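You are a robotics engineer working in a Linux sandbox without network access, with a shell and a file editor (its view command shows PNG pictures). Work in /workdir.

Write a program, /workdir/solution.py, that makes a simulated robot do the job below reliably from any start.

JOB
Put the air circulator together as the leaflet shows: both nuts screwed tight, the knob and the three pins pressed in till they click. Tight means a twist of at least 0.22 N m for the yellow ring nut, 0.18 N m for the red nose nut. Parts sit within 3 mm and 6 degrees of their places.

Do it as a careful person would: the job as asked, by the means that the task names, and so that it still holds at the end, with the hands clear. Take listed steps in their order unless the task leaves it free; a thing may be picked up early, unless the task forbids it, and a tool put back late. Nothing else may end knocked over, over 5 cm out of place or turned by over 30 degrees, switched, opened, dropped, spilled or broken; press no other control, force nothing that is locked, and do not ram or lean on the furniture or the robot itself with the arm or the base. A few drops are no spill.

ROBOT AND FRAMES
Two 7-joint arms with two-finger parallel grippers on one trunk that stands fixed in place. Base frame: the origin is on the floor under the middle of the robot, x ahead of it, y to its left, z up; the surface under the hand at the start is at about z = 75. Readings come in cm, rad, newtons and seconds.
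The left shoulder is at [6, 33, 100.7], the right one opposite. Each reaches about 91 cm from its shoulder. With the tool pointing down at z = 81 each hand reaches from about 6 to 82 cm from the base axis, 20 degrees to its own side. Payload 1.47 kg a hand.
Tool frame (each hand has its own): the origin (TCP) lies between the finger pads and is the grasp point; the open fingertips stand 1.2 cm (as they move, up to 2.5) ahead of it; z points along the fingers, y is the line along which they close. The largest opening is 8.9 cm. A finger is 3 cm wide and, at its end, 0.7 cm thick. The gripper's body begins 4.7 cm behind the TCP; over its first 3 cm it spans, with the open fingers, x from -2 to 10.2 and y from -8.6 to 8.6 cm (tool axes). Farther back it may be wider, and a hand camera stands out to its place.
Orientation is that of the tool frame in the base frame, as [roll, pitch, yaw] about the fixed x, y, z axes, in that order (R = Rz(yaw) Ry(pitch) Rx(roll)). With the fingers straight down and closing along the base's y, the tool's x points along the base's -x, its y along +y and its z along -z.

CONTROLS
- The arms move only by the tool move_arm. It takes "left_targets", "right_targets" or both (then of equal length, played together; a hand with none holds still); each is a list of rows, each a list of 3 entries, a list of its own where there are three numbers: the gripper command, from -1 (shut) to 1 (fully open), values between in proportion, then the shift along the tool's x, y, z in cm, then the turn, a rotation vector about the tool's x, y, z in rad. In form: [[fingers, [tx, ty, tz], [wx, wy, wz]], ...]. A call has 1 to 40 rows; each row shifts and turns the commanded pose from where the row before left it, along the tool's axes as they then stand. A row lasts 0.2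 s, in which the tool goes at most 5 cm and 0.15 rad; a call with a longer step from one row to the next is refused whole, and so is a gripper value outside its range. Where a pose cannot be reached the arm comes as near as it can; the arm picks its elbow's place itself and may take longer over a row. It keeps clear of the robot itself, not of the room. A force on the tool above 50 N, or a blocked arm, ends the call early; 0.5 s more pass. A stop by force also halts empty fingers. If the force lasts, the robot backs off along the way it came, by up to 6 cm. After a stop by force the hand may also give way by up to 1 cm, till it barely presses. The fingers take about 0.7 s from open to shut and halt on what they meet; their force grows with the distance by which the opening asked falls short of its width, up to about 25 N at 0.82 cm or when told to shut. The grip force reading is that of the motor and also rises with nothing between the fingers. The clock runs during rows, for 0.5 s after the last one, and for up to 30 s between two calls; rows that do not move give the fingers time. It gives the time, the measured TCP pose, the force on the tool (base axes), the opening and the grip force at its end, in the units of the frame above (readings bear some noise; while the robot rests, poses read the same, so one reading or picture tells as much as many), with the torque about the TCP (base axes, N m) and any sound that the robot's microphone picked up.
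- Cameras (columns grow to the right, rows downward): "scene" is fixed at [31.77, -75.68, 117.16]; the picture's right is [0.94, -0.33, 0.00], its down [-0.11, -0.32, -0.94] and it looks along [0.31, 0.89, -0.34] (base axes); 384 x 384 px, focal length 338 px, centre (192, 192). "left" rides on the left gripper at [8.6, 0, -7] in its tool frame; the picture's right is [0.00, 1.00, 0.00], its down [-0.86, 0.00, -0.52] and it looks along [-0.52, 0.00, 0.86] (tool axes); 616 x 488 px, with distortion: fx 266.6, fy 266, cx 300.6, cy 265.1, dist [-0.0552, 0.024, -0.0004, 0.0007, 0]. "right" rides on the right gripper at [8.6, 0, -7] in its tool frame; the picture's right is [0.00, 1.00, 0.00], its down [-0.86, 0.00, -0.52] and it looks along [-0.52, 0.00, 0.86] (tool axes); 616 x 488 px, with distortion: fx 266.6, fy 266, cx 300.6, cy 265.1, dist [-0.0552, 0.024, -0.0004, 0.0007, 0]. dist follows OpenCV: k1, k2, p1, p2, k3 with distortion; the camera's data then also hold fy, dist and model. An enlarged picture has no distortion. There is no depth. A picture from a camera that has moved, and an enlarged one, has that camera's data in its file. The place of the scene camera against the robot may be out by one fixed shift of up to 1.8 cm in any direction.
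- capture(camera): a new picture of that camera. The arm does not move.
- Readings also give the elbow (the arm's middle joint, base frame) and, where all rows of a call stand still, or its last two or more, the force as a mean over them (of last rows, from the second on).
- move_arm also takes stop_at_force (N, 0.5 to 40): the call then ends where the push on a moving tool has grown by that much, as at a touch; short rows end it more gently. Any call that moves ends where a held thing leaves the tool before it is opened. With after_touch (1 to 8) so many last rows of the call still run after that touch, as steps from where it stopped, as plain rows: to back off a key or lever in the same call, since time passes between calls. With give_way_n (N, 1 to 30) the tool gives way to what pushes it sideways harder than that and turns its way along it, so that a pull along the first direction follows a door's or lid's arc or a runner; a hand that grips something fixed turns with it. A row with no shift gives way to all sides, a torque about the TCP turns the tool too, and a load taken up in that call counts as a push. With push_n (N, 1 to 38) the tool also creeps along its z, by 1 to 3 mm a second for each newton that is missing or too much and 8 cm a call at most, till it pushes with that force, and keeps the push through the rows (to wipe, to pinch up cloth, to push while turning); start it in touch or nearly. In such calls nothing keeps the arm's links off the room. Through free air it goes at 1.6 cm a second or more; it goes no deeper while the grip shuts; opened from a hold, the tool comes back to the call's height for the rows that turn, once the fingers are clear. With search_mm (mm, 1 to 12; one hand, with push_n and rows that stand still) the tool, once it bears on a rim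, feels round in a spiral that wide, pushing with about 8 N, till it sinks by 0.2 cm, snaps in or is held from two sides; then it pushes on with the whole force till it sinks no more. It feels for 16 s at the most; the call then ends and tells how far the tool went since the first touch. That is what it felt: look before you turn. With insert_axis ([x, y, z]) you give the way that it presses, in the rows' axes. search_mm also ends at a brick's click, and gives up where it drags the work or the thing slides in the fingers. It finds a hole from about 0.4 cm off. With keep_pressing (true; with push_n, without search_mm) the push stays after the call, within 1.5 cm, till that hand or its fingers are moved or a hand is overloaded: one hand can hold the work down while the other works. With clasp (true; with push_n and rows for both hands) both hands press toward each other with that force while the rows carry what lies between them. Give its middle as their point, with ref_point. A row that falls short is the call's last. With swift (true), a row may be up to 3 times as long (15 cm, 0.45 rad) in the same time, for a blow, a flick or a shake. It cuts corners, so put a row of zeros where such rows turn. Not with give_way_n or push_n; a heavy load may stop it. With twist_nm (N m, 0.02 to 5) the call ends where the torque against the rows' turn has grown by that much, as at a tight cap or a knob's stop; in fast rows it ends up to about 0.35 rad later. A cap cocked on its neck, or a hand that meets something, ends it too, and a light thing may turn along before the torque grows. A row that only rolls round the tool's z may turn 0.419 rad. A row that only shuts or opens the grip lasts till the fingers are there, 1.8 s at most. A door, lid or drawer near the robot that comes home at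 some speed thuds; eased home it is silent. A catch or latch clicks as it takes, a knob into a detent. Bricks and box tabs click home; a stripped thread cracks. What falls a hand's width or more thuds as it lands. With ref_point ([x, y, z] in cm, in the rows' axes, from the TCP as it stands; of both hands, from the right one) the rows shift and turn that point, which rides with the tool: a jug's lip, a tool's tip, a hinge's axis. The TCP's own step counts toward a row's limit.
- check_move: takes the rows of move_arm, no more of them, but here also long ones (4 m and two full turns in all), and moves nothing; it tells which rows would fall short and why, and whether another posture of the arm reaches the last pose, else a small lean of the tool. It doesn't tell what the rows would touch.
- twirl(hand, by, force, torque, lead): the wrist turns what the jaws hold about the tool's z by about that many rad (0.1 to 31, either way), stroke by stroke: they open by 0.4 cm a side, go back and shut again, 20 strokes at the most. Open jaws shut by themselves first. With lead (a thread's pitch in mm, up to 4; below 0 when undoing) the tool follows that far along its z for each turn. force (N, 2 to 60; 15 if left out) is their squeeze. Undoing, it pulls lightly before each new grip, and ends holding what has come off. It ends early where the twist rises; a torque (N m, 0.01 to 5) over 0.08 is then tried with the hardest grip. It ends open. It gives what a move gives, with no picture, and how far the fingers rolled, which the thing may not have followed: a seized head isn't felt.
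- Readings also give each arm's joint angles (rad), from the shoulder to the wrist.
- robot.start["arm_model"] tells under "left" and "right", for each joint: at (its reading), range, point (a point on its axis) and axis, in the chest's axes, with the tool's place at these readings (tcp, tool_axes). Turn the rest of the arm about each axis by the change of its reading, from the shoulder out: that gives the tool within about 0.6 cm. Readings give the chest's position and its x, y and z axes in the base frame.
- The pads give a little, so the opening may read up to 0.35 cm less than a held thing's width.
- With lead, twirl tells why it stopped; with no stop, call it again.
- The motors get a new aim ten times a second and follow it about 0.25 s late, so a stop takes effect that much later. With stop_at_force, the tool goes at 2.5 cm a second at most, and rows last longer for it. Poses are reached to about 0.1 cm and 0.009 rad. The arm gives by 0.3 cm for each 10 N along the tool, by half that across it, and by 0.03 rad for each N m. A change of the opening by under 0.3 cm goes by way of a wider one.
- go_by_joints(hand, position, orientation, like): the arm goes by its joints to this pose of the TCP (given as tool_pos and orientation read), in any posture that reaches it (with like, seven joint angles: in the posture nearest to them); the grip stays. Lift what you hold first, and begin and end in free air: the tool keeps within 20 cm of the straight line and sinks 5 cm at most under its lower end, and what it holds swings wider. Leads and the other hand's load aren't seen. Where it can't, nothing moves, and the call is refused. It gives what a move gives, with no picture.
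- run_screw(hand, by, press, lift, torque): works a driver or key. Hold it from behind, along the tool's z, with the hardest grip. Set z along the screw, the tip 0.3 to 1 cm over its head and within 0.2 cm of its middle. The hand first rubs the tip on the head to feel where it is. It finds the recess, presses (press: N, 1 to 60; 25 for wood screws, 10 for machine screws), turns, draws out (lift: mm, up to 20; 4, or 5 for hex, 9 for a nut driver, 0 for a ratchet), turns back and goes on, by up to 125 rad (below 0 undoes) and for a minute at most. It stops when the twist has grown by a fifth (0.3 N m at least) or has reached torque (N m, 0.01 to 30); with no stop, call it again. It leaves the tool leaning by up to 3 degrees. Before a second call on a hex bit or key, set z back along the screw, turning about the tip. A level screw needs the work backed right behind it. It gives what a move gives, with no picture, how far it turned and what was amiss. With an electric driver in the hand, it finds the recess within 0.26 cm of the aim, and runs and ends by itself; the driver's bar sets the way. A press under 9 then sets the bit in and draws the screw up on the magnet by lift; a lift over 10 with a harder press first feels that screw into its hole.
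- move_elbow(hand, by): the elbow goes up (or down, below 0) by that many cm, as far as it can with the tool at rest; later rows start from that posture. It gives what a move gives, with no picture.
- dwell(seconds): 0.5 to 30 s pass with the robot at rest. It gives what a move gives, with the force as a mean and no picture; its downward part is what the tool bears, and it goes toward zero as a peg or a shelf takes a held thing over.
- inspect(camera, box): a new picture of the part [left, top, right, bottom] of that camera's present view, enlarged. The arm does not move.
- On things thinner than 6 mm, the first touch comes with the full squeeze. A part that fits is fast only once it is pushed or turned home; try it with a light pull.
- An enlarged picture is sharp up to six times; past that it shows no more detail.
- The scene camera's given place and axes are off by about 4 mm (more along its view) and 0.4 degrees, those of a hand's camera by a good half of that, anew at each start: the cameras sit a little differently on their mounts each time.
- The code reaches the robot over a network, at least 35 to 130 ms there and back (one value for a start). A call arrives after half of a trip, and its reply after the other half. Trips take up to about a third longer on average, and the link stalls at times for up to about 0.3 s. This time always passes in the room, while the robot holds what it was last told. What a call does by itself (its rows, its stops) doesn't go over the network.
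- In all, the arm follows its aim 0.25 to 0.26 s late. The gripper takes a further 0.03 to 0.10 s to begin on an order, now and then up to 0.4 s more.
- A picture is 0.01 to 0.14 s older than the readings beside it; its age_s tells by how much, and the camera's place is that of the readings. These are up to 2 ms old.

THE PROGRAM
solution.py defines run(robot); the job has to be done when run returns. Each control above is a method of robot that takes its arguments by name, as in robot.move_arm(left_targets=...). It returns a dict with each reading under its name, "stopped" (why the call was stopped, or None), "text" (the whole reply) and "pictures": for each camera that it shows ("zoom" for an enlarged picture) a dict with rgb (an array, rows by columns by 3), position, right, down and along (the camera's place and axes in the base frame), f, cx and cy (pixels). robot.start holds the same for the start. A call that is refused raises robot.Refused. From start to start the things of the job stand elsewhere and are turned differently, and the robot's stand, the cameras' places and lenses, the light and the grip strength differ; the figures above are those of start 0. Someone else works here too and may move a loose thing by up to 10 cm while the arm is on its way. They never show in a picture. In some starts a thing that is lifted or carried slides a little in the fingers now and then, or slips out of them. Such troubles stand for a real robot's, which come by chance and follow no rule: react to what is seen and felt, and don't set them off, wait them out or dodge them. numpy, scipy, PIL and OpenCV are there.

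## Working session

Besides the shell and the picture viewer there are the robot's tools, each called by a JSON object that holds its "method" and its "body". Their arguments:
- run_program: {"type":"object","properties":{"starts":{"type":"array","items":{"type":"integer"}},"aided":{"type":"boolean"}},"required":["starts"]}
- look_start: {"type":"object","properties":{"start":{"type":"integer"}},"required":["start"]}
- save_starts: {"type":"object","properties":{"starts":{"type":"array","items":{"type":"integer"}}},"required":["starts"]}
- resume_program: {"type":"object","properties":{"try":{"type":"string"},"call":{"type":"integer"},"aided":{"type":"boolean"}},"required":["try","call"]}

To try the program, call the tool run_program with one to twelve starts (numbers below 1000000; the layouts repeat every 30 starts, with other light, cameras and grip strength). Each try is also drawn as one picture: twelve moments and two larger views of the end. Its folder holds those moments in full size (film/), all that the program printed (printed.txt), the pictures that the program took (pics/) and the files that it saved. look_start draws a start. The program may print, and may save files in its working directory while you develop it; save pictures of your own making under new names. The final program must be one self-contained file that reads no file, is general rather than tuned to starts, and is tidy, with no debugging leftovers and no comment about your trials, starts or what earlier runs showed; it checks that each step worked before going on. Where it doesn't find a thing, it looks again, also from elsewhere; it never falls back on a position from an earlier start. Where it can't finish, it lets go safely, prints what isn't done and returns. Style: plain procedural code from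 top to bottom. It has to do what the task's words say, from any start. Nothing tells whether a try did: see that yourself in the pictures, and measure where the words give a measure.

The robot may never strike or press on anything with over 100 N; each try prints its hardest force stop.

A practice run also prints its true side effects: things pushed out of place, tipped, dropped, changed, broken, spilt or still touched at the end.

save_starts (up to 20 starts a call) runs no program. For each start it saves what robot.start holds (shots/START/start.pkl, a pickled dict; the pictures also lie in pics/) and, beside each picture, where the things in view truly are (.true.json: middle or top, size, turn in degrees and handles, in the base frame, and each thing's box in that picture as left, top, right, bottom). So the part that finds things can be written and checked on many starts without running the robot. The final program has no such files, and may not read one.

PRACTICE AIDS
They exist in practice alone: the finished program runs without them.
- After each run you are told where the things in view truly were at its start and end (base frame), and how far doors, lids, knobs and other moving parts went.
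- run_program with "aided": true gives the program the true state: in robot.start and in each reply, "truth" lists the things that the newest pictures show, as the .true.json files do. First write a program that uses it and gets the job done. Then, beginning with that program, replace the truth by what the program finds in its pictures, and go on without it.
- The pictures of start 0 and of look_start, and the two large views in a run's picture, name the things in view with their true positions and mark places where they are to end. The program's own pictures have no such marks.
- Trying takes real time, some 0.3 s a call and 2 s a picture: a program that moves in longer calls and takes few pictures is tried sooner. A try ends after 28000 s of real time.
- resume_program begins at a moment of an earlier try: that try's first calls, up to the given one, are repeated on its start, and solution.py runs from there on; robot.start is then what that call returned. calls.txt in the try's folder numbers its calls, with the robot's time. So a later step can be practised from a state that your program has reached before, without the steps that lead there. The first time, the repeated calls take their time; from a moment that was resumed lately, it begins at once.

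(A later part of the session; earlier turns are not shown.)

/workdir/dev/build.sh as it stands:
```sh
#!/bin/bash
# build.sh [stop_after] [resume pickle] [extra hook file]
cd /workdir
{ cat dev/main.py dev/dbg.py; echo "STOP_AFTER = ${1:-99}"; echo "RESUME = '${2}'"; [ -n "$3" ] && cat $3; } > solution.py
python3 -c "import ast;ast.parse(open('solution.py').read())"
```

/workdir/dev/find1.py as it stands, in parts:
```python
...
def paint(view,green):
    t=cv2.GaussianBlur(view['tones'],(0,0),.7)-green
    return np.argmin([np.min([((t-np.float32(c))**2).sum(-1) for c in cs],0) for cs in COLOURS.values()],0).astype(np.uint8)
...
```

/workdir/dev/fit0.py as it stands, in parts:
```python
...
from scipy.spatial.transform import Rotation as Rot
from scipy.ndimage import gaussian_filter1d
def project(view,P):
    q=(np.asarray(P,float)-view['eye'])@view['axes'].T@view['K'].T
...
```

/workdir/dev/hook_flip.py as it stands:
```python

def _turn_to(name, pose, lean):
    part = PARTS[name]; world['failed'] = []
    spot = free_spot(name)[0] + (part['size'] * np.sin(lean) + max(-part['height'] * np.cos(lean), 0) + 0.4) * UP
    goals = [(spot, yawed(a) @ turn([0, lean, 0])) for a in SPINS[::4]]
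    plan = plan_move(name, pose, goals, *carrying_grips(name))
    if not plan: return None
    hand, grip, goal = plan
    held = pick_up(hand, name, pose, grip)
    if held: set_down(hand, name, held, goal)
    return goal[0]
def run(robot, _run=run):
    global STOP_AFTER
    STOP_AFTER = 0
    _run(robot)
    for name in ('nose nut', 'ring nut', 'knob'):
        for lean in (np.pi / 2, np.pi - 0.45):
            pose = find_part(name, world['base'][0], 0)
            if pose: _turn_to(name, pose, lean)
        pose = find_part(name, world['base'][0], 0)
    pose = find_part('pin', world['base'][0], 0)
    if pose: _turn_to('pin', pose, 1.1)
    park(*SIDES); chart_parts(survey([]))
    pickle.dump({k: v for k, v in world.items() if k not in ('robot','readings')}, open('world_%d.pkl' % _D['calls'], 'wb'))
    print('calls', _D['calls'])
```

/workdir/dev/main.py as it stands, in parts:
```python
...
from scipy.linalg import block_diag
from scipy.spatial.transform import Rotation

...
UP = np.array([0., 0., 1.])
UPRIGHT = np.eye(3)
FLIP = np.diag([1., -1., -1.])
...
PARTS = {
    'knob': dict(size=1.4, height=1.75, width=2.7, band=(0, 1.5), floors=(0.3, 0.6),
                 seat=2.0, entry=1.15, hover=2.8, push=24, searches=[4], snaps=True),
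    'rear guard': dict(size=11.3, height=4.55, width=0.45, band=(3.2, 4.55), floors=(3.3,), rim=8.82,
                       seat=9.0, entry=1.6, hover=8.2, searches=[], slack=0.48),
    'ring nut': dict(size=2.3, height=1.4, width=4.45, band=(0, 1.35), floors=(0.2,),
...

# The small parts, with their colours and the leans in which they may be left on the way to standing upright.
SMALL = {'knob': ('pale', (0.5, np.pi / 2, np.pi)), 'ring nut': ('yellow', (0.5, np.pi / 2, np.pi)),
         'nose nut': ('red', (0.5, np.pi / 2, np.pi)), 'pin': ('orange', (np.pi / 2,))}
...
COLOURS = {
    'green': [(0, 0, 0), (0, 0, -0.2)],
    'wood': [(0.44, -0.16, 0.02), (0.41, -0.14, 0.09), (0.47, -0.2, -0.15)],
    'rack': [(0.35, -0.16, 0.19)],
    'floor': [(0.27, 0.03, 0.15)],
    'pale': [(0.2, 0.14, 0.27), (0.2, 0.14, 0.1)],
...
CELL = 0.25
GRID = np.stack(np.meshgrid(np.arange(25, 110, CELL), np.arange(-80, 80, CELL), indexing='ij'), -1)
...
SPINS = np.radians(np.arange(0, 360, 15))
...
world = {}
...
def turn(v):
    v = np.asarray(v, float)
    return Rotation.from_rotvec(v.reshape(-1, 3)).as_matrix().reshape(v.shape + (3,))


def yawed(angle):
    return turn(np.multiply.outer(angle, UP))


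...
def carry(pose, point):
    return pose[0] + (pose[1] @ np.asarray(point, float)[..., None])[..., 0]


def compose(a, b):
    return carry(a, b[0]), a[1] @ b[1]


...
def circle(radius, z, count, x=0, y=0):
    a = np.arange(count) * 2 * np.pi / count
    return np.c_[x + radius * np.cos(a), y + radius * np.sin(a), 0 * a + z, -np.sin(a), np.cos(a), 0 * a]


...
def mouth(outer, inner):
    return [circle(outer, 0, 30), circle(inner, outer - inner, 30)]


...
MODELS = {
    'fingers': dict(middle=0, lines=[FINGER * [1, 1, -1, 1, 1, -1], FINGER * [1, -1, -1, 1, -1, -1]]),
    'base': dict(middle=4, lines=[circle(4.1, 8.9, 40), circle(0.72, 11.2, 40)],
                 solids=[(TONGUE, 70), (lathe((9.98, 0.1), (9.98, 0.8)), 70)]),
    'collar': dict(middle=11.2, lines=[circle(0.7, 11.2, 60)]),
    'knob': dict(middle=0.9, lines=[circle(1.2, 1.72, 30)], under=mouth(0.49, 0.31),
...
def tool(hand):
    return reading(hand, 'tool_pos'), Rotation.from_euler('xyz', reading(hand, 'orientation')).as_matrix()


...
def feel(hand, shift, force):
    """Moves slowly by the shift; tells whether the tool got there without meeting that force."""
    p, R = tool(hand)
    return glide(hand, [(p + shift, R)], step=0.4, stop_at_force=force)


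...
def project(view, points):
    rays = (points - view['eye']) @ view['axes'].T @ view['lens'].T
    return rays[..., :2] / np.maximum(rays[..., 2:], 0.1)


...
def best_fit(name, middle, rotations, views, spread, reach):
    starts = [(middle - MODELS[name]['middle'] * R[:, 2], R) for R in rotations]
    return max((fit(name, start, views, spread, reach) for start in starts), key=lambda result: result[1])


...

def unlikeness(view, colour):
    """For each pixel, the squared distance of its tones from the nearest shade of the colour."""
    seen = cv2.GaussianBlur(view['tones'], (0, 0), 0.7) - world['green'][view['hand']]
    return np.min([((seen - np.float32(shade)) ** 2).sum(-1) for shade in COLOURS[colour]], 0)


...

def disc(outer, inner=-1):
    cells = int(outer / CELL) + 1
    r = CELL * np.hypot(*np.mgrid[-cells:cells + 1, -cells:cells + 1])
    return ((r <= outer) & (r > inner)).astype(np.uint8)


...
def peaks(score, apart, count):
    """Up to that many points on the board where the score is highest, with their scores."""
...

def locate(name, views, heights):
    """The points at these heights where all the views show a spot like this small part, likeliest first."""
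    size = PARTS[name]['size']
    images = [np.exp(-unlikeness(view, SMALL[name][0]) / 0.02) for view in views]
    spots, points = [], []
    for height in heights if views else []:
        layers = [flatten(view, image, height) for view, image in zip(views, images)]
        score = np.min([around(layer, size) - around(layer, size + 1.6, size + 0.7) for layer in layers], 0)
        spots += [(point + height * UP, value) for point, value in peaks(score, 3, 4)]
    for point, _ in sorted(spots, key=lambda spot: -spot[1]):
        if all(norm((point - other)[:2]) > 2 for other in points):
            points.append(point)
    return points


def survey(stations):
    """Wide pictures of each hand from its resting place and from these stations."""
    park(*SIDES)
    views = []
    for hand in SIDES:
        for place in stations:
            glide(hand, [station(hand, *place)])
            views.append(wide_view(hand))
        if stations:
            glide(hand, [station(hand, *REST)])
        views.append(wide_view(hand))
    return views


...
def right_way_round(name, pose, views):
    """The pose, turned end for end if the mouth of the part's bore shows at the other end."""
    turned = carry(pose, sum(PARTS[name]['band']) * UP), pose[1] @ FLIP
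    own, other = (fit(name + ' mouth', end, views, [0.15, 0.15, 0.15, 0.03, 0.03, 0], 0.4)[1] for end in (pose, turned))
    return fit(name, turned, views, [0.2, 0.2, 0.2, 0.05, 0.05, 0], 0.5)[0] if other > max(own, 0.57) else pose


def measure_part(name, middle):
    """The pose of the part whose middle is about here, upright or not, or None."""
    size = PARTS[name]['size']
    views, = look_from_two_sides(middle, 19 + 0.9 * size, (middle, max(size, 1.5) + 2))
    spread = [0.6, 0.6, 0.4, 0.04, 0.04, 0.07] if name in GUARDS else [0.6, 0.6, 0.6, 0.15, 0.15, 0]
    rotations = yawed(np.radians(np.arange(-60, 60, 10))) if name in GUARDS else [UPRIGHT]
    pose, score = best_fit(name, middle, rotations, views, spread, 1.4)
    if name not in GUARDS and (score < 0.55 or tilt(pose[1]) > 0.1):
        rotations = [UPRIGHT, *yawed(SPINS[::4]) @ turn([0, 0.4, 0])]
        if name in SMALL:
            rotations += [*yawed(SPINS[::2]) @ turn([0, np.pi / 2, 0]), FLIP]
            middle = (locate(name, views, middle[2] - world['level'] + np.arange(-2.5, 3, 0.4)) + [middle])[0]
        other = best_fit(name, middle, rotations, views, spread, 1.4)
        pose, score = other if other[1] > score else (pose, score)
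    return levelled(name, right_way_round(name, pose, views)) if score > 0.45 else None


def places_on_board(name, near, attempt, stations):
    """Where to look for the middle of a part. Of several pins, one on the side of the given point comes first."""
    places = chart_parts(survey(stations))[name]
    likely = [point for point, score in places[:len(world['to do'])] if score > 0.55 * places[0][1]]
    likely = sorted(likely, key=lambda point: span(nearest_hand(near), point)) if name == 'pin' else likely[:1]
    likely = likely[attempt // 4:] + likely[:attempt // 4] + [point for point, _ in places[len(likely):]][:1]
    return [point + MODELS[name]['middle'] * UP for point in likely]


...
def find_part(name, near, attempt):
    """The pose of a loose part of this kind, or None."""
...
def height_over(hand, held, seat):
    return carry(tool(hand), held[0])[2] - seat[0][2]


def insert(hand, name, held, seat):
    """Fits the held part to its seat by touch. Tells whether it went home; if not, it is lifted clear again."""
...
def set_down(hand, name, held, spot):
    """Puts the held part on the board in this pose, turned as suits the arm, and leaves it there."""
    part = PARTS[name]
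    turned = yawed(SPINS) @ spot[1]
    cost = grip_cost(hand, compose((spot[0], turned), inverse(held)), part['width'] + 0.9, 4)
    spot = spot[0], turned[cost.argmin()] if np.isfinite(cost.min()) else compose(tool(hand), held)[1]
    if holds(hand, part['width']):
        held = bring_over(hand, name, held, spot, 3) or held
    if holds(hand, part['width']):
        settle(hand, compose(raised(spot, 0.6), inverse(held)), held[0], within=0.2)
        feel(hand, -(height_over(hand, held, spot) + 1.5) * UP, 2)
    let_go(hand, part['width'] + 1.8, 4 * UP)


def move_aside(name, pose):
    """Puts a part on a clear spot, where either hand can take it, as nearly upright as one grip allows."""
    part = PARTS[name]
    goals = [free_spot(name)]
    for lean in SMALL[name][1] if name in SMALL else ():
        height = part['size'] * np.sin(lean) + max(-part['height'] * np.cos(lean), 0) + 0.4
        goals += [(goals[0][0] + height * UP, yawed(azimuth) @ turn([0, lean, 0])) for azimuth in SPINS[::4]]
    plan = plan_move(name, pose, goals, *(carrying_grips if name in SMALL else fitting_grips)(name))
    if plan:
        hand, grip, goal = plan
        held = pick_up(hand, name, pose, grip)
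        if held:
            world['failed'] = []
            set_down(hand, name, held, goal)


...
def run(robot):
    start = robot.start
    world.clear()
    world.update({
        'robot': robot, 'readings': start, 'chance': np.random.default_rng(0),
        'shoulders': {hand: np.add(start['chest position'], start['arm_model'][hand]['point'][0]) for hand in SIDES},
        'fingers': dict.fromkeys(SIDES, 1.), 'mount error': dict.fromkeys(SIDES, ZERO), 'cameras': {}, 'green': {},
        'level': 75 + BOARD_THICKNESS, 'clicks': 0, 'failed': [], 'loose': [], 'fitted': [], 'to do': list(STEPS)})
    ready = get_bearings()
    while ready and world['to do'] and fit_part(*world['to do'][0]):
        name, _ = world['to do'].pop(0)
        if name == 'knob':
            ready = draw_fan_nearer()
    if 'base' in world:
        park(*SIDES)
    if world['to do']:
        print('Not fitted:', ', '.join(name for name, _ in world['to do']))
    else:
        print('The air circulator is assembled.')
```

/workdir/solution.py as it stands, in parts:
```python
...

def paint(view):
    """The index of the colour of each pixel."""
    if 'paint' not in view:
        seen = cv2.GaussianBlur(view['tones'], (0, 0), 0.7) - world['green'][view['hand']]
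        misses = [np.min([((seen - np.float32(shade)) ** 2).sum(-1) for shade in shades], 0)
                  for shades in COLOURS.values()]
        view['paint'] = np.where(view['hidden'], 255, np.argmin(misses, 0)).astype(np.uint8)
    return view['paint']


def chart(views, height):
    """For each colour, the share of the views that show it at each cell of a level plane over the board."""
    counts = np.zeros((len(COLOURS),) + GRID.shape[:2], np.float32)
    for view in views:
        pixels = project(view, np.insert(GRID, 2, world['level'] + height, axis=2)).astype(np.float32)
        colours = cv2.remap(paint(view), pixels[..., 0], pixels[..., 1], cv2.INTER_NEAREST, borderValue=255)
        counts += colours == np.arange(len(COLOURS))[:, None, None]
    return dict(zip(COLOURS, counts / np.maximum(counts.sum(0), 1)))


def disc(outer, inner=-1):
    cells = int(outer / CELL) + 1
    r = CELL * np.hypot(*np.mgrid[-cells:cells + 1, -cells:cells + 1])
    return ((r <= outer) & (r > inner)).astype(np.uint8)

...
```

View /tmp/a.png

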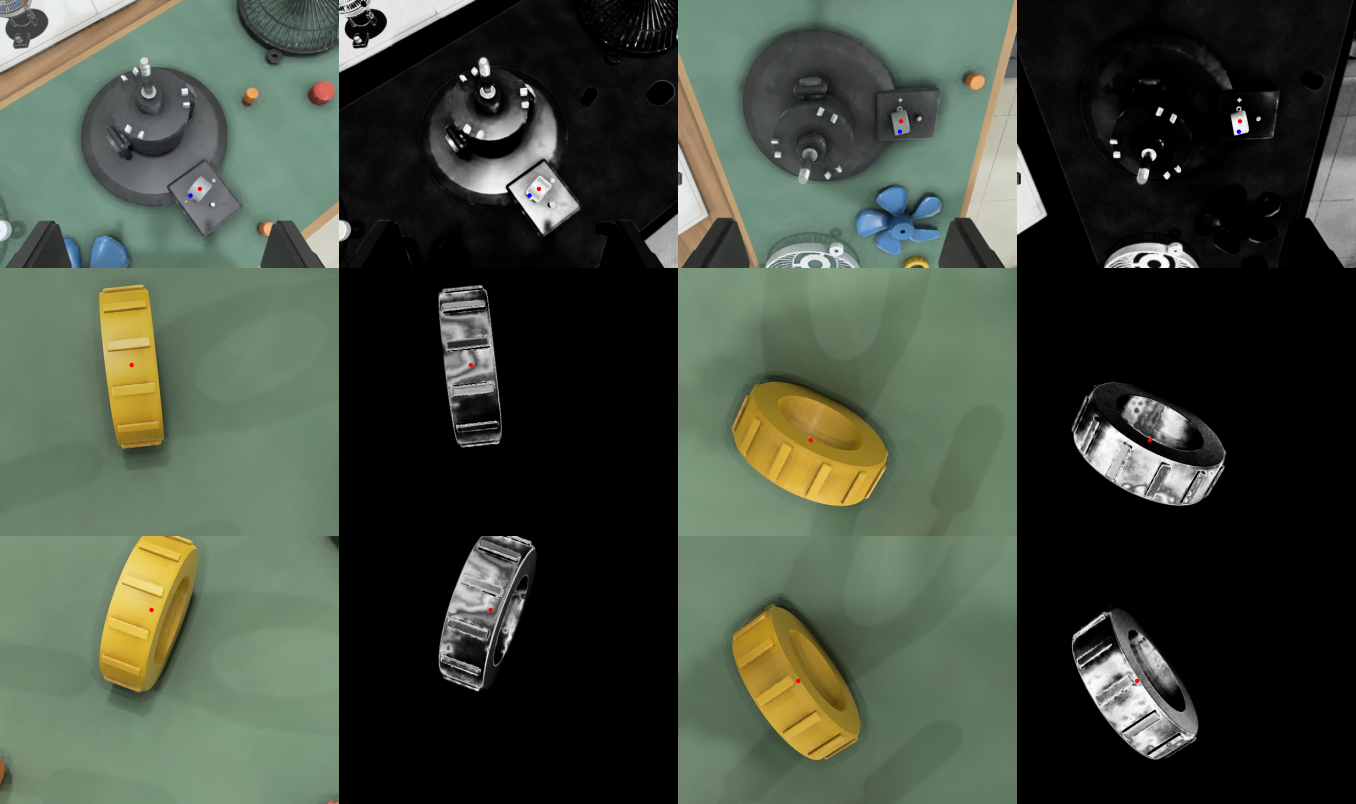

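```bash
cd /workdir && python3 - <<'EOF'
s=open('dev/main.py').read()
def rep(a,b,n=1):
    global s
    assert s.count(a)==n,(s.count(a),a)
    s=s.replace(a,b)
a=s.index('def unlikeness('); b=s.index('def disc(')
s=s[:a]+'''def paint(view):
    """For each colour, the mask of the pixels that are nearest to one of its shades."""
    if 'paint' not in view:
        seen = cv2.GaussianBlur(view['tones'], (0, 0), 0.7) - world['green'][view['hand']]
        nearest = np.argmin([np.min([((seen - np.float32(shade)) ** 2).sum(-1) for shade in shades], 0)
                             for shades in COLOURS.values()], 0)
        view['paint'] = {colour: nearest == k for k, colour in enumerate(COLOURS)}
    return view['paint']


def flatten(view, images, height):
    """The images of a view as they fall on a level plane over the board, with zeros where it shows nothing."""
    pixels = project(view, np.insert(GRID, 2, world['level'] + height, axis=2)).astype(np.float32)
    return np.array([cv2.remap(np.float32(image * (1 - view['hidden'])), pixels, None, cv2.INTER_NEAREST)
                     for image in images])


def chart(views, height):
    """For each colour, the share of the views that show it at each cell of a level plane over the board."""
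    counts = sum(flatten(view, paint(view).values(), height) for view in views)
    return dict(zip(COLOURS, counts / np.maximum(counts.sum(0), 1)))


'''+s[b:]
a=s.index('def locate('); b=s.index('def survey(')
s=s[:a]+'''def locate(name, views, heights):
    """The points at these heights where all the views show a spot like this small part, likeliest first."""
    size, colour = PARTS[name]['size'] / CELL, SMALL[name][0]
    images = [paint(view)[colour] if colour else 4 * (view['tones'][..., 2] - world['green'][view['hand']][2])
              for view in views]
    spots, points = [], []
    for height in heights if views else []:
        layers = [flatten(view, [image], height)[0] for view, image in zip(views, images)]
        score = np.min([gaussian_filter(layer, 0.55 * size) - gaussian_filter(layer, 1.3 * size) for layer in layers], 0)
        spots += [(point + height * UP, value) for point, value in peaks(1.5 * score, 3, 6)]
    for point, _ in sorted(spots, key=lambda spot: -spot[1]):
        if all(norm((point - other)[:2]) > 2 for other in points):
            points.append(point)
    return points


'''+s[b:]
rep("from scipy.spatial","from scipy.ndimage import gaussian_filter\nfrom scipy.spatial")
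rep("SMALL = {'knob': ('pale',","SMALL = {'knob': (None,")
rep("# The small parts, with their colours and the leans in which they may be left on the way to standing upright.","# The small parts, with their colours (the knob is merely bright) and the leans in which they may be put down.")
rep("return [circle(outer, 0, 30), circle(inner, outer - inner, 30)]","return [circle(outer, 0, 42), circle(inner, outer - inner, 18)]")
rep("other > max(own, 0.57)","other > max(own, 0.45)")
open('dev/main.py','w').write(s)
EOF
python3 /tmp/t3.py
```

```text
knob upright: other = [0.0, 0.0, 0.0, 0.0, 0.0, 0.0, 0.0, 0.0, 0.0, 0.0, 0.0, 0.0, 0.0, 0.0, 0.0, 0.0, 0.01]
ring nut upright: other = [0.3, 0.32, 0.33, 0.33, 0.33, 0.34, 0.35, 0.36, 0.36, 0.36, 0.36, 0.36, 0.37, 0.37, 0.37, 0.39]
nose nut upright: other = [0.01, 0.01, 0.01, 0.01, 0.01, 0.01, 0.02, 0.02, 0.02, 0.02, 0.02, 0.03, 0.06, 0.06, 0.06, 0.11, 0.12, 0.12, 0.12, 0.12]
('nose nut', '021_start1', '022', 0.74, 20, 21, 0.0, 0.01)
('nose nut', '021_start1', '023', 0.75, 20, 21, 0.0, 0.01)
('knob', '022_start14', '006', 0.67, 0, 180, 0.0, 0.66)
('knob', '022_start14', '014', 0.65, 0, 180, 0.0, 0.64)
('nose nut', '024_start40', '002', 0.82, 180, 0, 0.01, 0.0)
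('nose nut', '024_start40', '006', 0.83, 86, 86, 0.0, 0.21)
('nose nut', '024_start40', '009', 0.78, 179, 180, 0.85, 0.0)
('ring nut', '024_start40', '022', 0.47, 89, 90, 0.15, 0.71)
('knob', '024_start40', '027', 0.87, 85, 85, 0.0, 0.14)
('knob', '024_start40', '030', 0.82, 180, 180, 0.61, 0.0)
022_start14 18 knob [[85.0, 20.6, 80.8], [56.2, 11.3, 78.4], [87.3, 21.3, 77.8], [66.0, 10.5, 76.6], [87.2, 17.9, 76.6], [85.2, 16.5, 79.0], [67.3, 14.1, 80.8], [57.3, 25.1, 76.6], [65.7, 32.6, 79.0], [60.9, 0.5, 76.6]] [66.  11.  75.9] 1.7
022_start14 12 knob [[86.8, 21.1, 78.4], [87.2, 18.0, 76.6], [56.2, 11.3, 78.4], [65.9, 10.4, 76.6], [84.7, 16.5, 79.6], [57.0, 24.7, 77.8], [67.4, 14.4, 79.6], [65.5, 31.7, 80.2], [60.9, 0.6, 76.6]] [66.  11.  75.9] 1.6
022_start14 18 pin [[47.7, 7.3, 77.2]] [66.  11.  75.9] 3.6
022_start14 18 nose nut [] [66.  11.  75.9] 3.9
024_start40 13 ring nut [[48.2, -11.0, 75.7], [48.3, -8.8, 77.7]] [ 48.3 -11.5  75. ] 3.0
024_start40 17 ring nut [[47.8, -11.2, 76.1], [47.7, -14.0, 77.3]] [ 48.3 -11.5  75. ] 2.5
024_start40 26 knob [[39.2, 6.5, 77.5], [42.1, 5.8, 77.5]] [42.3  5.5 75.4] 1.4
024_start40 5 nose nut [[53.5, -18.6, 76.8]] [ 53.7 -18.4  75.3] 1.8
```

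```bash
cd /workdir && python3 - <<'EOF'
s=open('dev/main.py').read()
def rep(a,b,n=1):
    global s
    assert s.count(a)==n,(s.count(a),a)
    s=s.replace(a,b)
rep("""        rotations = [UPRIGHT, *yawed(SPINS[::4]) @ turn([0, 0.4, 0])]
        if name in SMALL:
            rotations += [*yawed(SPINS[::2]) @ turn([0, np.pi / 2, 0]), FLIP]
            middle = (locate(name, views, middle[2] - world['level'] + np.arange(-2.5, 3, 0.4)) + [middle])[0]
        other = best_fit(name, middle, rotations, views, spread, 1.4)
        pose, score = other if other[1] > score else (pose, score)
""","""        rotations, middles = [UPRIGHT, *yawed(SPINS[::4]) @ turn([0, 0.4, 0])], [middle]
        if name in SMALL:
            rotations += [*yawed(SPINS[::2]) @ turn([0, np.pi / 2, 0])]
            spots = locate(name, views, middle[2] - world['level'] + np.arange(-2.5, 2, 0.4))
            middles += sorted(spots, key=lambda spot: norm(spot - middle))[:1]
        results = [best_fit(name, start, rotations, views, spread, 1.4) for start in middles]
        pose, score = max(results + [(pose, score)], key=lambda result: result[1])
""")
rep("""    return [point + MODELS[name]['middle'] * UP for point in likely]
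""","""    middles, world['put down'] = world['put down'], []
    return middles + [point + MODELS[name]['middle'] * UP for point in likely]
""")
rep("""        feel(hand, -(height_over(hand, held, spot) + 1.5) * UP, 2)
    let_go""","""        feel(hand, -(height_over(hand, held, spot) + 1.5) * UP, 2)
        world['put down'] = [carry(compose(tool(hand), held), MODELS[name]['middle'] * UP)]
    let_go""")
rep("""    world['failed'] = []
    for attempt in range(12):""","""    world['failed'], world['put down'] = [], []
    for attempt in range(12):""")
rep("'failed': [], 'loose'","'failed': [], 'put down': [], 'loose'")
open('dev/main.py','w').write(s)
EOF
grep -n "def measure_part" -A22 dev/main.py
cat > dev/hook_flip2.py <<'EOF'

exec(open('/workdir/dev/hook_flip.py').read().split('def run(')[0])
_gb = get_bearings
def get_bearings():
    _gb(); world['put down'] = [np.array([48.2, -11.4, 78.3])]
    pose = find_part('ring nut', world['base'][0], 0)
    if pose: _turn_to('ring nut', pose, np.pi - 0.45)
    return True
EOF
dev/build.sh 5 /workdir/runs/024_start40/world_227.pkl dev/hook_flip2.py
```

```text
862:def measure_part(name, middle):
863-    """The pose of the part whose middle is about here, upright or not, or None."""
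864-    size = PARTS[name]['size']
865-    views, = look_from_two_sides(middle, 19 + 0.9 * size, (middle, max(size, 1.5) + 2))
866-    spread = [0.6, 0.6, 0.4, 0.04, 0.04, 0.07] if name in GUARDS else [0.6, 0.6, 0.6, 0.15, 0.15, 0]
867-    rotations = yawed(np.radians(np.arange(-60, 60, 10))) if name in GUARDS else [UPRIGHT]
868-    pose, score = best_fit(name, middle, rotations, views, spread, 1.4)
869-    if name not in GUARDS and (score < 0.55 or tilt(pose[1]) > 0.1):
870-        rotations, middles = [UPRIGHT, *yawed(SPINS[::4]) @ turn([0, 0.4, 0])], [middle]
871-        if name in SMALL:
872-            rotations += [*yawed(SPINS[::2]) @ turn([0, np.pi / 2, 0])]
873-            spots = locate(name, views, middle[2] - world['level'] + np.arange(-2.5, 2, 0.4))
874-            middles += sorted(spots, key=lambda spot: norm(spot - middle))[:1]
875-        results = [best_fit(name, start, rotations, views, spread, 1.4) for start in middles]
876-        pose, score = max(results + [(pose, score)], key=lambda result: result[1])
877-    return levelled(name, right_way_round(name, pose, views)) if score > 0.45 else None
878-
879-
880-def places_on_board(name, near, attempt, stations):
881-    """Where to look for the middle of a part. Of several pins, one on the side of the given point comes first."""
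882-    places = chart_parts(survey(stations))[name]
883-    likely = [point for point, score in places[:len(world['to do'])] if score > 0.55 * places[0][1]]
884-    likely = sorted(likely, key=lambda point: span(nearest_hand(near), point)) if name == 'pin' else likely[:1]
```

{"method": "resume_program", "body": {"try": "024_start40", "call": 227, "aided": true}}

```text
start 40: the program ran to its end; ended at 1720 s after 377 calls; force stops 0; side effects: none; picture: runs/025_start40/film.png
truly, at the start (base frame, cm): air circulator base middle [59.2, -0.5, 83.6], turned -90.0 degrees; white rear guard middle [68.0, 32.7, 78.2], turned 84.0 degrees; blue impeller middle [46.9, 19.1, 77.4], turned -171.0 degrees; black front guard middle [63.5, -38.0, 78.6], turned -164.0 degrees; grey speed knob middle [45.2, -37.6, 76.8], turned 12.0 degrees; yellow ring nut middle [47.1, 38.4, 76.6], turned -175.0 degrees; red nose nut middle [40.4, -38.2, 76.9], turned -105.0 degrees; orange push pin middle [43.6, -16.8, 77.2], turned 85.0 degrees; orange push pin middle [44.8, -28.6, 77.2], turned -23.0 degrees; orange push pin middle [40.3, -12.8, 77.2], turned 76.0 degrees; green work board middle [58.6, -0.5, 76.0], turned -90.0 degrees
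truly, at the end (base frame, cm): air circulator base middle [59.2, -0.5, 83.6], turned -90.0 degrees; white rear guard middle [61.1, 0.4, 87.2], turned 31.0 degrees; blue impeller middle [61.6, -0.8, 88.6], turned 173.0 degrees; black front guard middle [63.5, -38.0, 78.6], turned -164.0 degrees; grey speed knob middle [49.4, -0.6, 78.8], turned 19.0 degrees; yellow ring nut middle [61.6, -0.5, 85.9], turned -110.0 degrees; red nose nut middle [61.6, -0.5, 91.1], turned -43.0 degrees; orange push pin middle [43.6, -16.8, 77.2], turned 85.0 degrees; orange push pin middle [44.8, -28.6, 77.2], turned -23.0 degrees; orange push pin middle [40.4, -12.8, 77.2], turned 76.0 degrees; base tier left snap bead middle [43.1, 66.8, 96.7], slid to 0.0 (shut 0.0, open 0.4); base tier left door middle [55.7, 46.8, 87.1], turned to 0.0 degrees (shut 0.0, open 150.0); base tier front snap bead middle [66.6, 47.2, 96.7], slid to 0.0 (shut 0.0, open 0.4); base tier left side panel middle [42.9, 66.8, 87.2], turned to 90.0 degrees (shut 0.0, open 90.0); base tier door frame middle [66.6, 47.0, 84.6], turned to 90.0 degrees (shut 0.0, open 90.0)
truly, parts that move: base tier left door turns from 0 (shut) to 150 (open) degrees: 0 at the start, 0 to 0 on the way, 0 at the end; base tier front snap bead slides from 0 (shut) to 4 (open) mm: 0 at the start, 0 to 0 on the way, 0 at the end; base tier left side panel turns from 0 (shut) to 90 (open) degrees: 90 at the start, 90 to 90 on the way, 90 at the end; base tier door frame turns from 0 (shut) to 90 (open) degrees: 90 at the start, 90 to 90 on the way, 90 at the end; base tier right door turns from 0 (shut) to 150 (open) degrees: 0 at the start, 0 to 0 on the way, 0 at the end; base tier left snap bead slides from 0 (shut) to 4 (open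) mm: 0 at the start, 0 to 0 on the way, 0 at the end
===== knob ok L+0 x3
===== rear  ok L+0 x4
===== ring  ok L+0 x3
===== nose  ok R+0 x3
Not fitted: front guard, pin, pin, pin
```

```bash
cd /workdir && dev/sm 025_start40 | head -80; wc -l dev/main.py
```

```text
 233 519.9 fit#1 measure_part ring nut score 0.20 [48.14 -11.59 77.38] tilt 2.5 yaw -0.2 | err [-0.14 -0.07 2.38] 90
 233 519.9 fit#2 measure_part ring nut score 0.69 [47.61 -11.4 77.93] tilt 90.7 yaw 142.3 | err [-0.02 -0.08 2.93] 90
 233 519.9 fit#3 measure_part ring nut score 0.69 [47.65 -11.4 77.83] tilt 89.3 yaw -3.0 | err [0.02 -0.08 2.83] 90
 233 519.9 plan ring nut L+125 grip [-1.28 0. -0.22] roll 0.6>-1.3 stretch 43>58 lean 34>29 goal tilt 154
 236 547.8 fit#6 pick_up ring nut score 0.80 [47.63 -11.26 77.92] tilt 90.8 yaw 164.7 | err [0.01 0.06 2.92] 90
 240 553.7 > set_down left ring nut [-0.6 0. 1.19] [47.75 -10.75 78.56]
 242 559.3 fit#7 measure_in_hand ring nut score 0.77 [47.76 -10.75 81.77] tilt 154.0 yaw -119.5 | err [0.12 0.08 2.47] 154
 247 567.3 < set_down None
 256 589.3 fit#9 <genexpr> knob mouth score 0.00 [42.24 5.71 76.14] tilt 0.1 yaw -0.0
 256 589.3 fit#11 right_way_round knob score 0.81 [42.24 5.72 77.66] tilt 179.9 yaw -0.0 | err [0.04 0.02 1.76] 180
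 256 589.3 > move_aside knob [42.24 5.72 77.66]
 256 589.3 plan knob L-135 grip [1.05 0.6 -1.16] roll 0.5>-1.4 stretch 25>44 lean 45>45 goal tilt 90
 258 600.8 fit#12 pick_up knob score 0.90 [42.23 5.7 77.65] tilt 179.9 yaw -158.8 | err [0.03 -0. 1.75] 180
 264 607.7 > set_down left knob [0.14 0. 1.66] [42.75 6.25 77.7]
 266 613.8 fit#13 measure_in_hand knob score 0.73 [42.87 6.29 80.73] tilt 89.1 yaw 64.0 | err [0.1 -0.05 1.83] 90
 270 620.8 < set_down None
 270 620.8 < move_aside None
 279 639.4 fit#14 measure_part knob score 0.24 [42.98 6.81 76.52] tilt 7.3 yaw 0.2 | err [0.07 -0.03 1.12] 85
 279 639.4 fit#15 measure_part knob score 0.89 [42.58 6.16 77.21] tilt 85.2 yaw 59.3 | err [0.03 0.01 1.81] 85
 279 639.4 fit#16 measure_part knob score 0.89 [42.58 6.16 77.21] tilt 85.2 yaw 52.5 | err [0.03 0.01 1.81] 85
 279 639.4 fit#17 <genexpr> knob mouth score 0.00 [42.58 6.16 77.21] tilt 85.2 yaw 52.5
 279 639.4 fit#18 <genexpr> knob mouth score 0.22 [43.34 7.41 77.4] tilt 93.0 yaw 49.6
 279 639.4 > move_aside knob [42.58 6.16 77.21]
 279 639.4 plan knob R+75 grip [-1.76 0. 1.74] roll 0.2>0.2 stretch 52>32 lean 10>46 goal tilt 29
 282 667.5 fit#19 pick_up knob score 0.84 [42.63 6.2 77.19] tilt 85.3 yaw 59.0 | err [0.08 0.04 1.79] 85
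 285 672.1 > set_down right knob [-1.31 0. 2.13] [42.75 6.25 76.97]
 287 675.5 fit#20 measure_in_hand knob score 0.71 [42.84 6.14 80.01] tilt 28.8 yaw -135.0 | err [0.05 -0.08 0.91] 29
 291 682.4 < set_down None
 291 682.4 < move_aside None
 299 699.6 fit#22 <genexpr> knob mouth score 0.00 [42.51 6.07 75.93] tilt 0.2 yaw -0.0
 299 699.6 fit#23 <genexpr> knob mouth score 0.00 [42.51 6.08 77.44] tilt 179.8 yaw -0.0
 320 738.4 ===== knob ok L+0 x3
 328 761.6 fit#29 <genexpr> rear guard mouth score 0.00 [69. 32.57 75.91] tilt 0.2 yaw 53.6
 328 761.6 fit#30 <genexpr> rear guard mouth score 0.00 [68.99 32.59 83.66] tilt 179.8 yaw 53.6
 330 772.6 fit#31 pick_up rear guard score 0.17 [69.06 32.53 75.9] tilt 0.0 yaw 53.7 | err [1.27 9.12 0.] 0
 330 772.6 < pick_up None
 338 787.8 fit#33 <genexpr> rear guard mouth score 0.00 [67.69 23.42 75.9] tilt 0.2 yaw -65.2
 338 787.8 fit#34 <genexpr> rear guard mouth score 0.00 [67.66 23.42 83.65] tilt 179.8 yaw -65.2
 348 806.5 < pick_up None
 357 828.7 fit#37 <genexpr> rear guard mouth score 0.00 [67.13 23.28 75.91] tilt 0.1 yaw 51.1
 357 828.7 fit#38 <genexpr> rear guard mouth score 0.00 [67.14 23.29 83.66] tilt 179.9 yaw 51.1
 358 840.6 move_ l 25 [73.55 22.3 100.88] F [-0.5 0.4 0.5] w 2.28 left SHORT: row 21 (row 21: the arm is stretched; short by 2.4 cm and 0.07 rad)
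 359 842.8 move_ l 11 [72.75 22.43 101.11] F [-0.1 -0.7 -0.5] w 2.28 left SHORT: row 7 (row 7: the arm is stretched; short by 3.2 cm and 0.017 rad)
 362 856.6 move_ l 33 [73.35 22.69 101.34] F [-0.3 -0.4 0.4] w 2.28 left SHORT: row 29 (row 29: the arm is stretched; short by 2.6 cm and 0.07 rad)
 363 858.8 move_ l 11 [72.7 22.64 101.03] F [-0.1 0.2 0.5] w 2.28 left SHORT: row 7 (row 7: the arm is stretched; short by 3.4 cm and 0.017 rad)
 363 858.8 < pick_up None
 371 875.5 fit#40 <genexpr> rear guard mouth score 0.00 [67.11 23.28 75.89] tilt 0.0 yaw 51.0
 371 875.5 fit#41 <genexpr> rear guard mouth score 0.00 [67.11 23.28 83.64] tilt 180.0 yaw 51.0
 391 926.9 ===== rear ok L+0 x4
 399 947.3 fit#48 <genexpr> ring nut mouth score 0.00 [47.18 -11.46 76.16] tilt 2.0 yaw -0.1
 399 947.3 fit#50 right_way_round ring nut score 0.83 [47.17 -11.46 77.45] tilt 179.1 yaw -0.1 | err [-0.12 0.15 1.55] 180
 399 947.3 > move_aside ring nut [47.17 -11.46 77.45]
 399 947.3 plan ring nut L+145 grip [0.63 -0. -1.1] roll -1.6>0.8 stretch 54>42 lean 36>55 goal tilt 90
 403 970.7 fit#51 pick_up ring nut score 0.46 [47.12 -11.8 77.43] tilt 179.1 yaw -139.4 | err [-0.17 -0.19 1.53] 180
 407 976.6 > set_down left ring nut [0.1 0. 1.44] [48.25 -10.75 78.6]
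 409 983.0 fit#52 measure_in_hand ring nut score 0.62 [48.39 -10.77 81.5] tilt 89.0 yaw 155.2 | err [-0.03 0.05 3.4] 89
 413 990.0 < set_down None
 413 990.0 < move_aside None
 421 1006.9 fit#53 measure_part ring nut score 0.20 [48.68 -11.67 77.3] tilt 6.6 yaw 0.0 | err [-0.02 0.11 2.3] 90
 421 1006.9 fit#54 measure_part ring nut score 0.71 [48.06 -11.4 78.01] tilt 89.7 yaw 1.9 | err [0.04 0.12 3.01] 90
 421 1006.9 fit#55 measure_part ring nut score 0.71 [48.06 -11.42 77.99] tilt 89.7 yaw -7.1 | err [0.04 0.1 2.99] 90
 421 1006.9 > move_aside ring nut [48.06 -11.4 78.01]
 421 1006.9 plan ring nut R+75 grip [-1.69 -0.45 1.14] roll -0.7>0.6 stretch 42>27 lean 21>46 goal tilt 29
 423 1033.5 fit#58 pick_up ring nut score 0.78 [48.18 -11.52 77.99] tilt 89.7 yaw -14.9 | err [0.16 0. 2.99] 90
 427 1039.4 > set_down right ring nut [-0.63 -0. 1.94] [48. -10.75 77.4]
 429 1043.7 fit#59 measure_in_hand ring nut score 0.81 [47.82 -10.77 80.27] tilt 29.1 yaw -150.2 | err [0.02 -0.1 1.57] 29
 433 1050.6 < set_down None
 433 1050.6 < move_aside None
 442 1070.3 fit#61 <genexpr> ring nut mouth score 0.00 [48.04 -10.98 76.03] tilt 0.1 yaw -0.0
 442 1070.3 fit#62 <genexpr> ring nut mouth score 0.37 [47.89 -10.89 77.47] tilt 179.7 yaw -0.0
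 445 1082.7 move_ l 25 [46.97 -6.65 92.16] F [-0.7 0.8 0.3] w 6.28 left SHORT: row 21 (row 21: joint 6 at its end (1 is at the shoulder); short by 1.9 cm and 0.035 rad)
 446 1083.7 move_ l 8 [46.97 -6.69 92.18] F [0.1 -0.5 -0.6] w 6.28 left SHORT: row 2 (row 2: joint 6 at its end (1 is at the shoulder); short by 1.0 cm and 0.017 rad)
 490 1319.6 ===== ring ok L+0 x3
 498 1338.0 fit#69 <genexpr> impeller mouth score 0.00 [46.82 19.47 75.86] tilt 2.5 yaw -0.0
 498 1338.0 fit#70 <genexpr> impeller mouth score 0.00 [46.82 19.27 80.31] tilt 177.5 yaw -0.0
 509 1358.3 move_ l 5 push=8 sear=4 [61.53 -0.52 91.24] F [-0.6 0.2 0.1] w 3.5 STOP5: SANK the left went: [-0.14, -0.01, -2.84]
 527 1402.5 fit#75 measure_part nose nut score 0.57 [54.69 -18.12 76.4] tilt 0.3 yaw 0.2 | err [-0.02 -0.03 0.5] 180
 527 1402.5 fit#76 <genexpr> nose nut mouth score 0.00 [54.69 -18.12 76.4] tilt 0.3 yaw 0.2
 527 1402.5 fit#78 right_way_round nose nut score 0.76 [54.69 -18.13 77.76] tilt 179.3 yaw 0.2 | err [-0.01 -0.02 1.86] 180
 527 1402.5 > move_aside nose nut [54.69 -18.13 77.76]
1317 dev/main.pyException ignored on flushing sys.stdout:
BrokenPipeError: [Errno 32] Broken pipe
```

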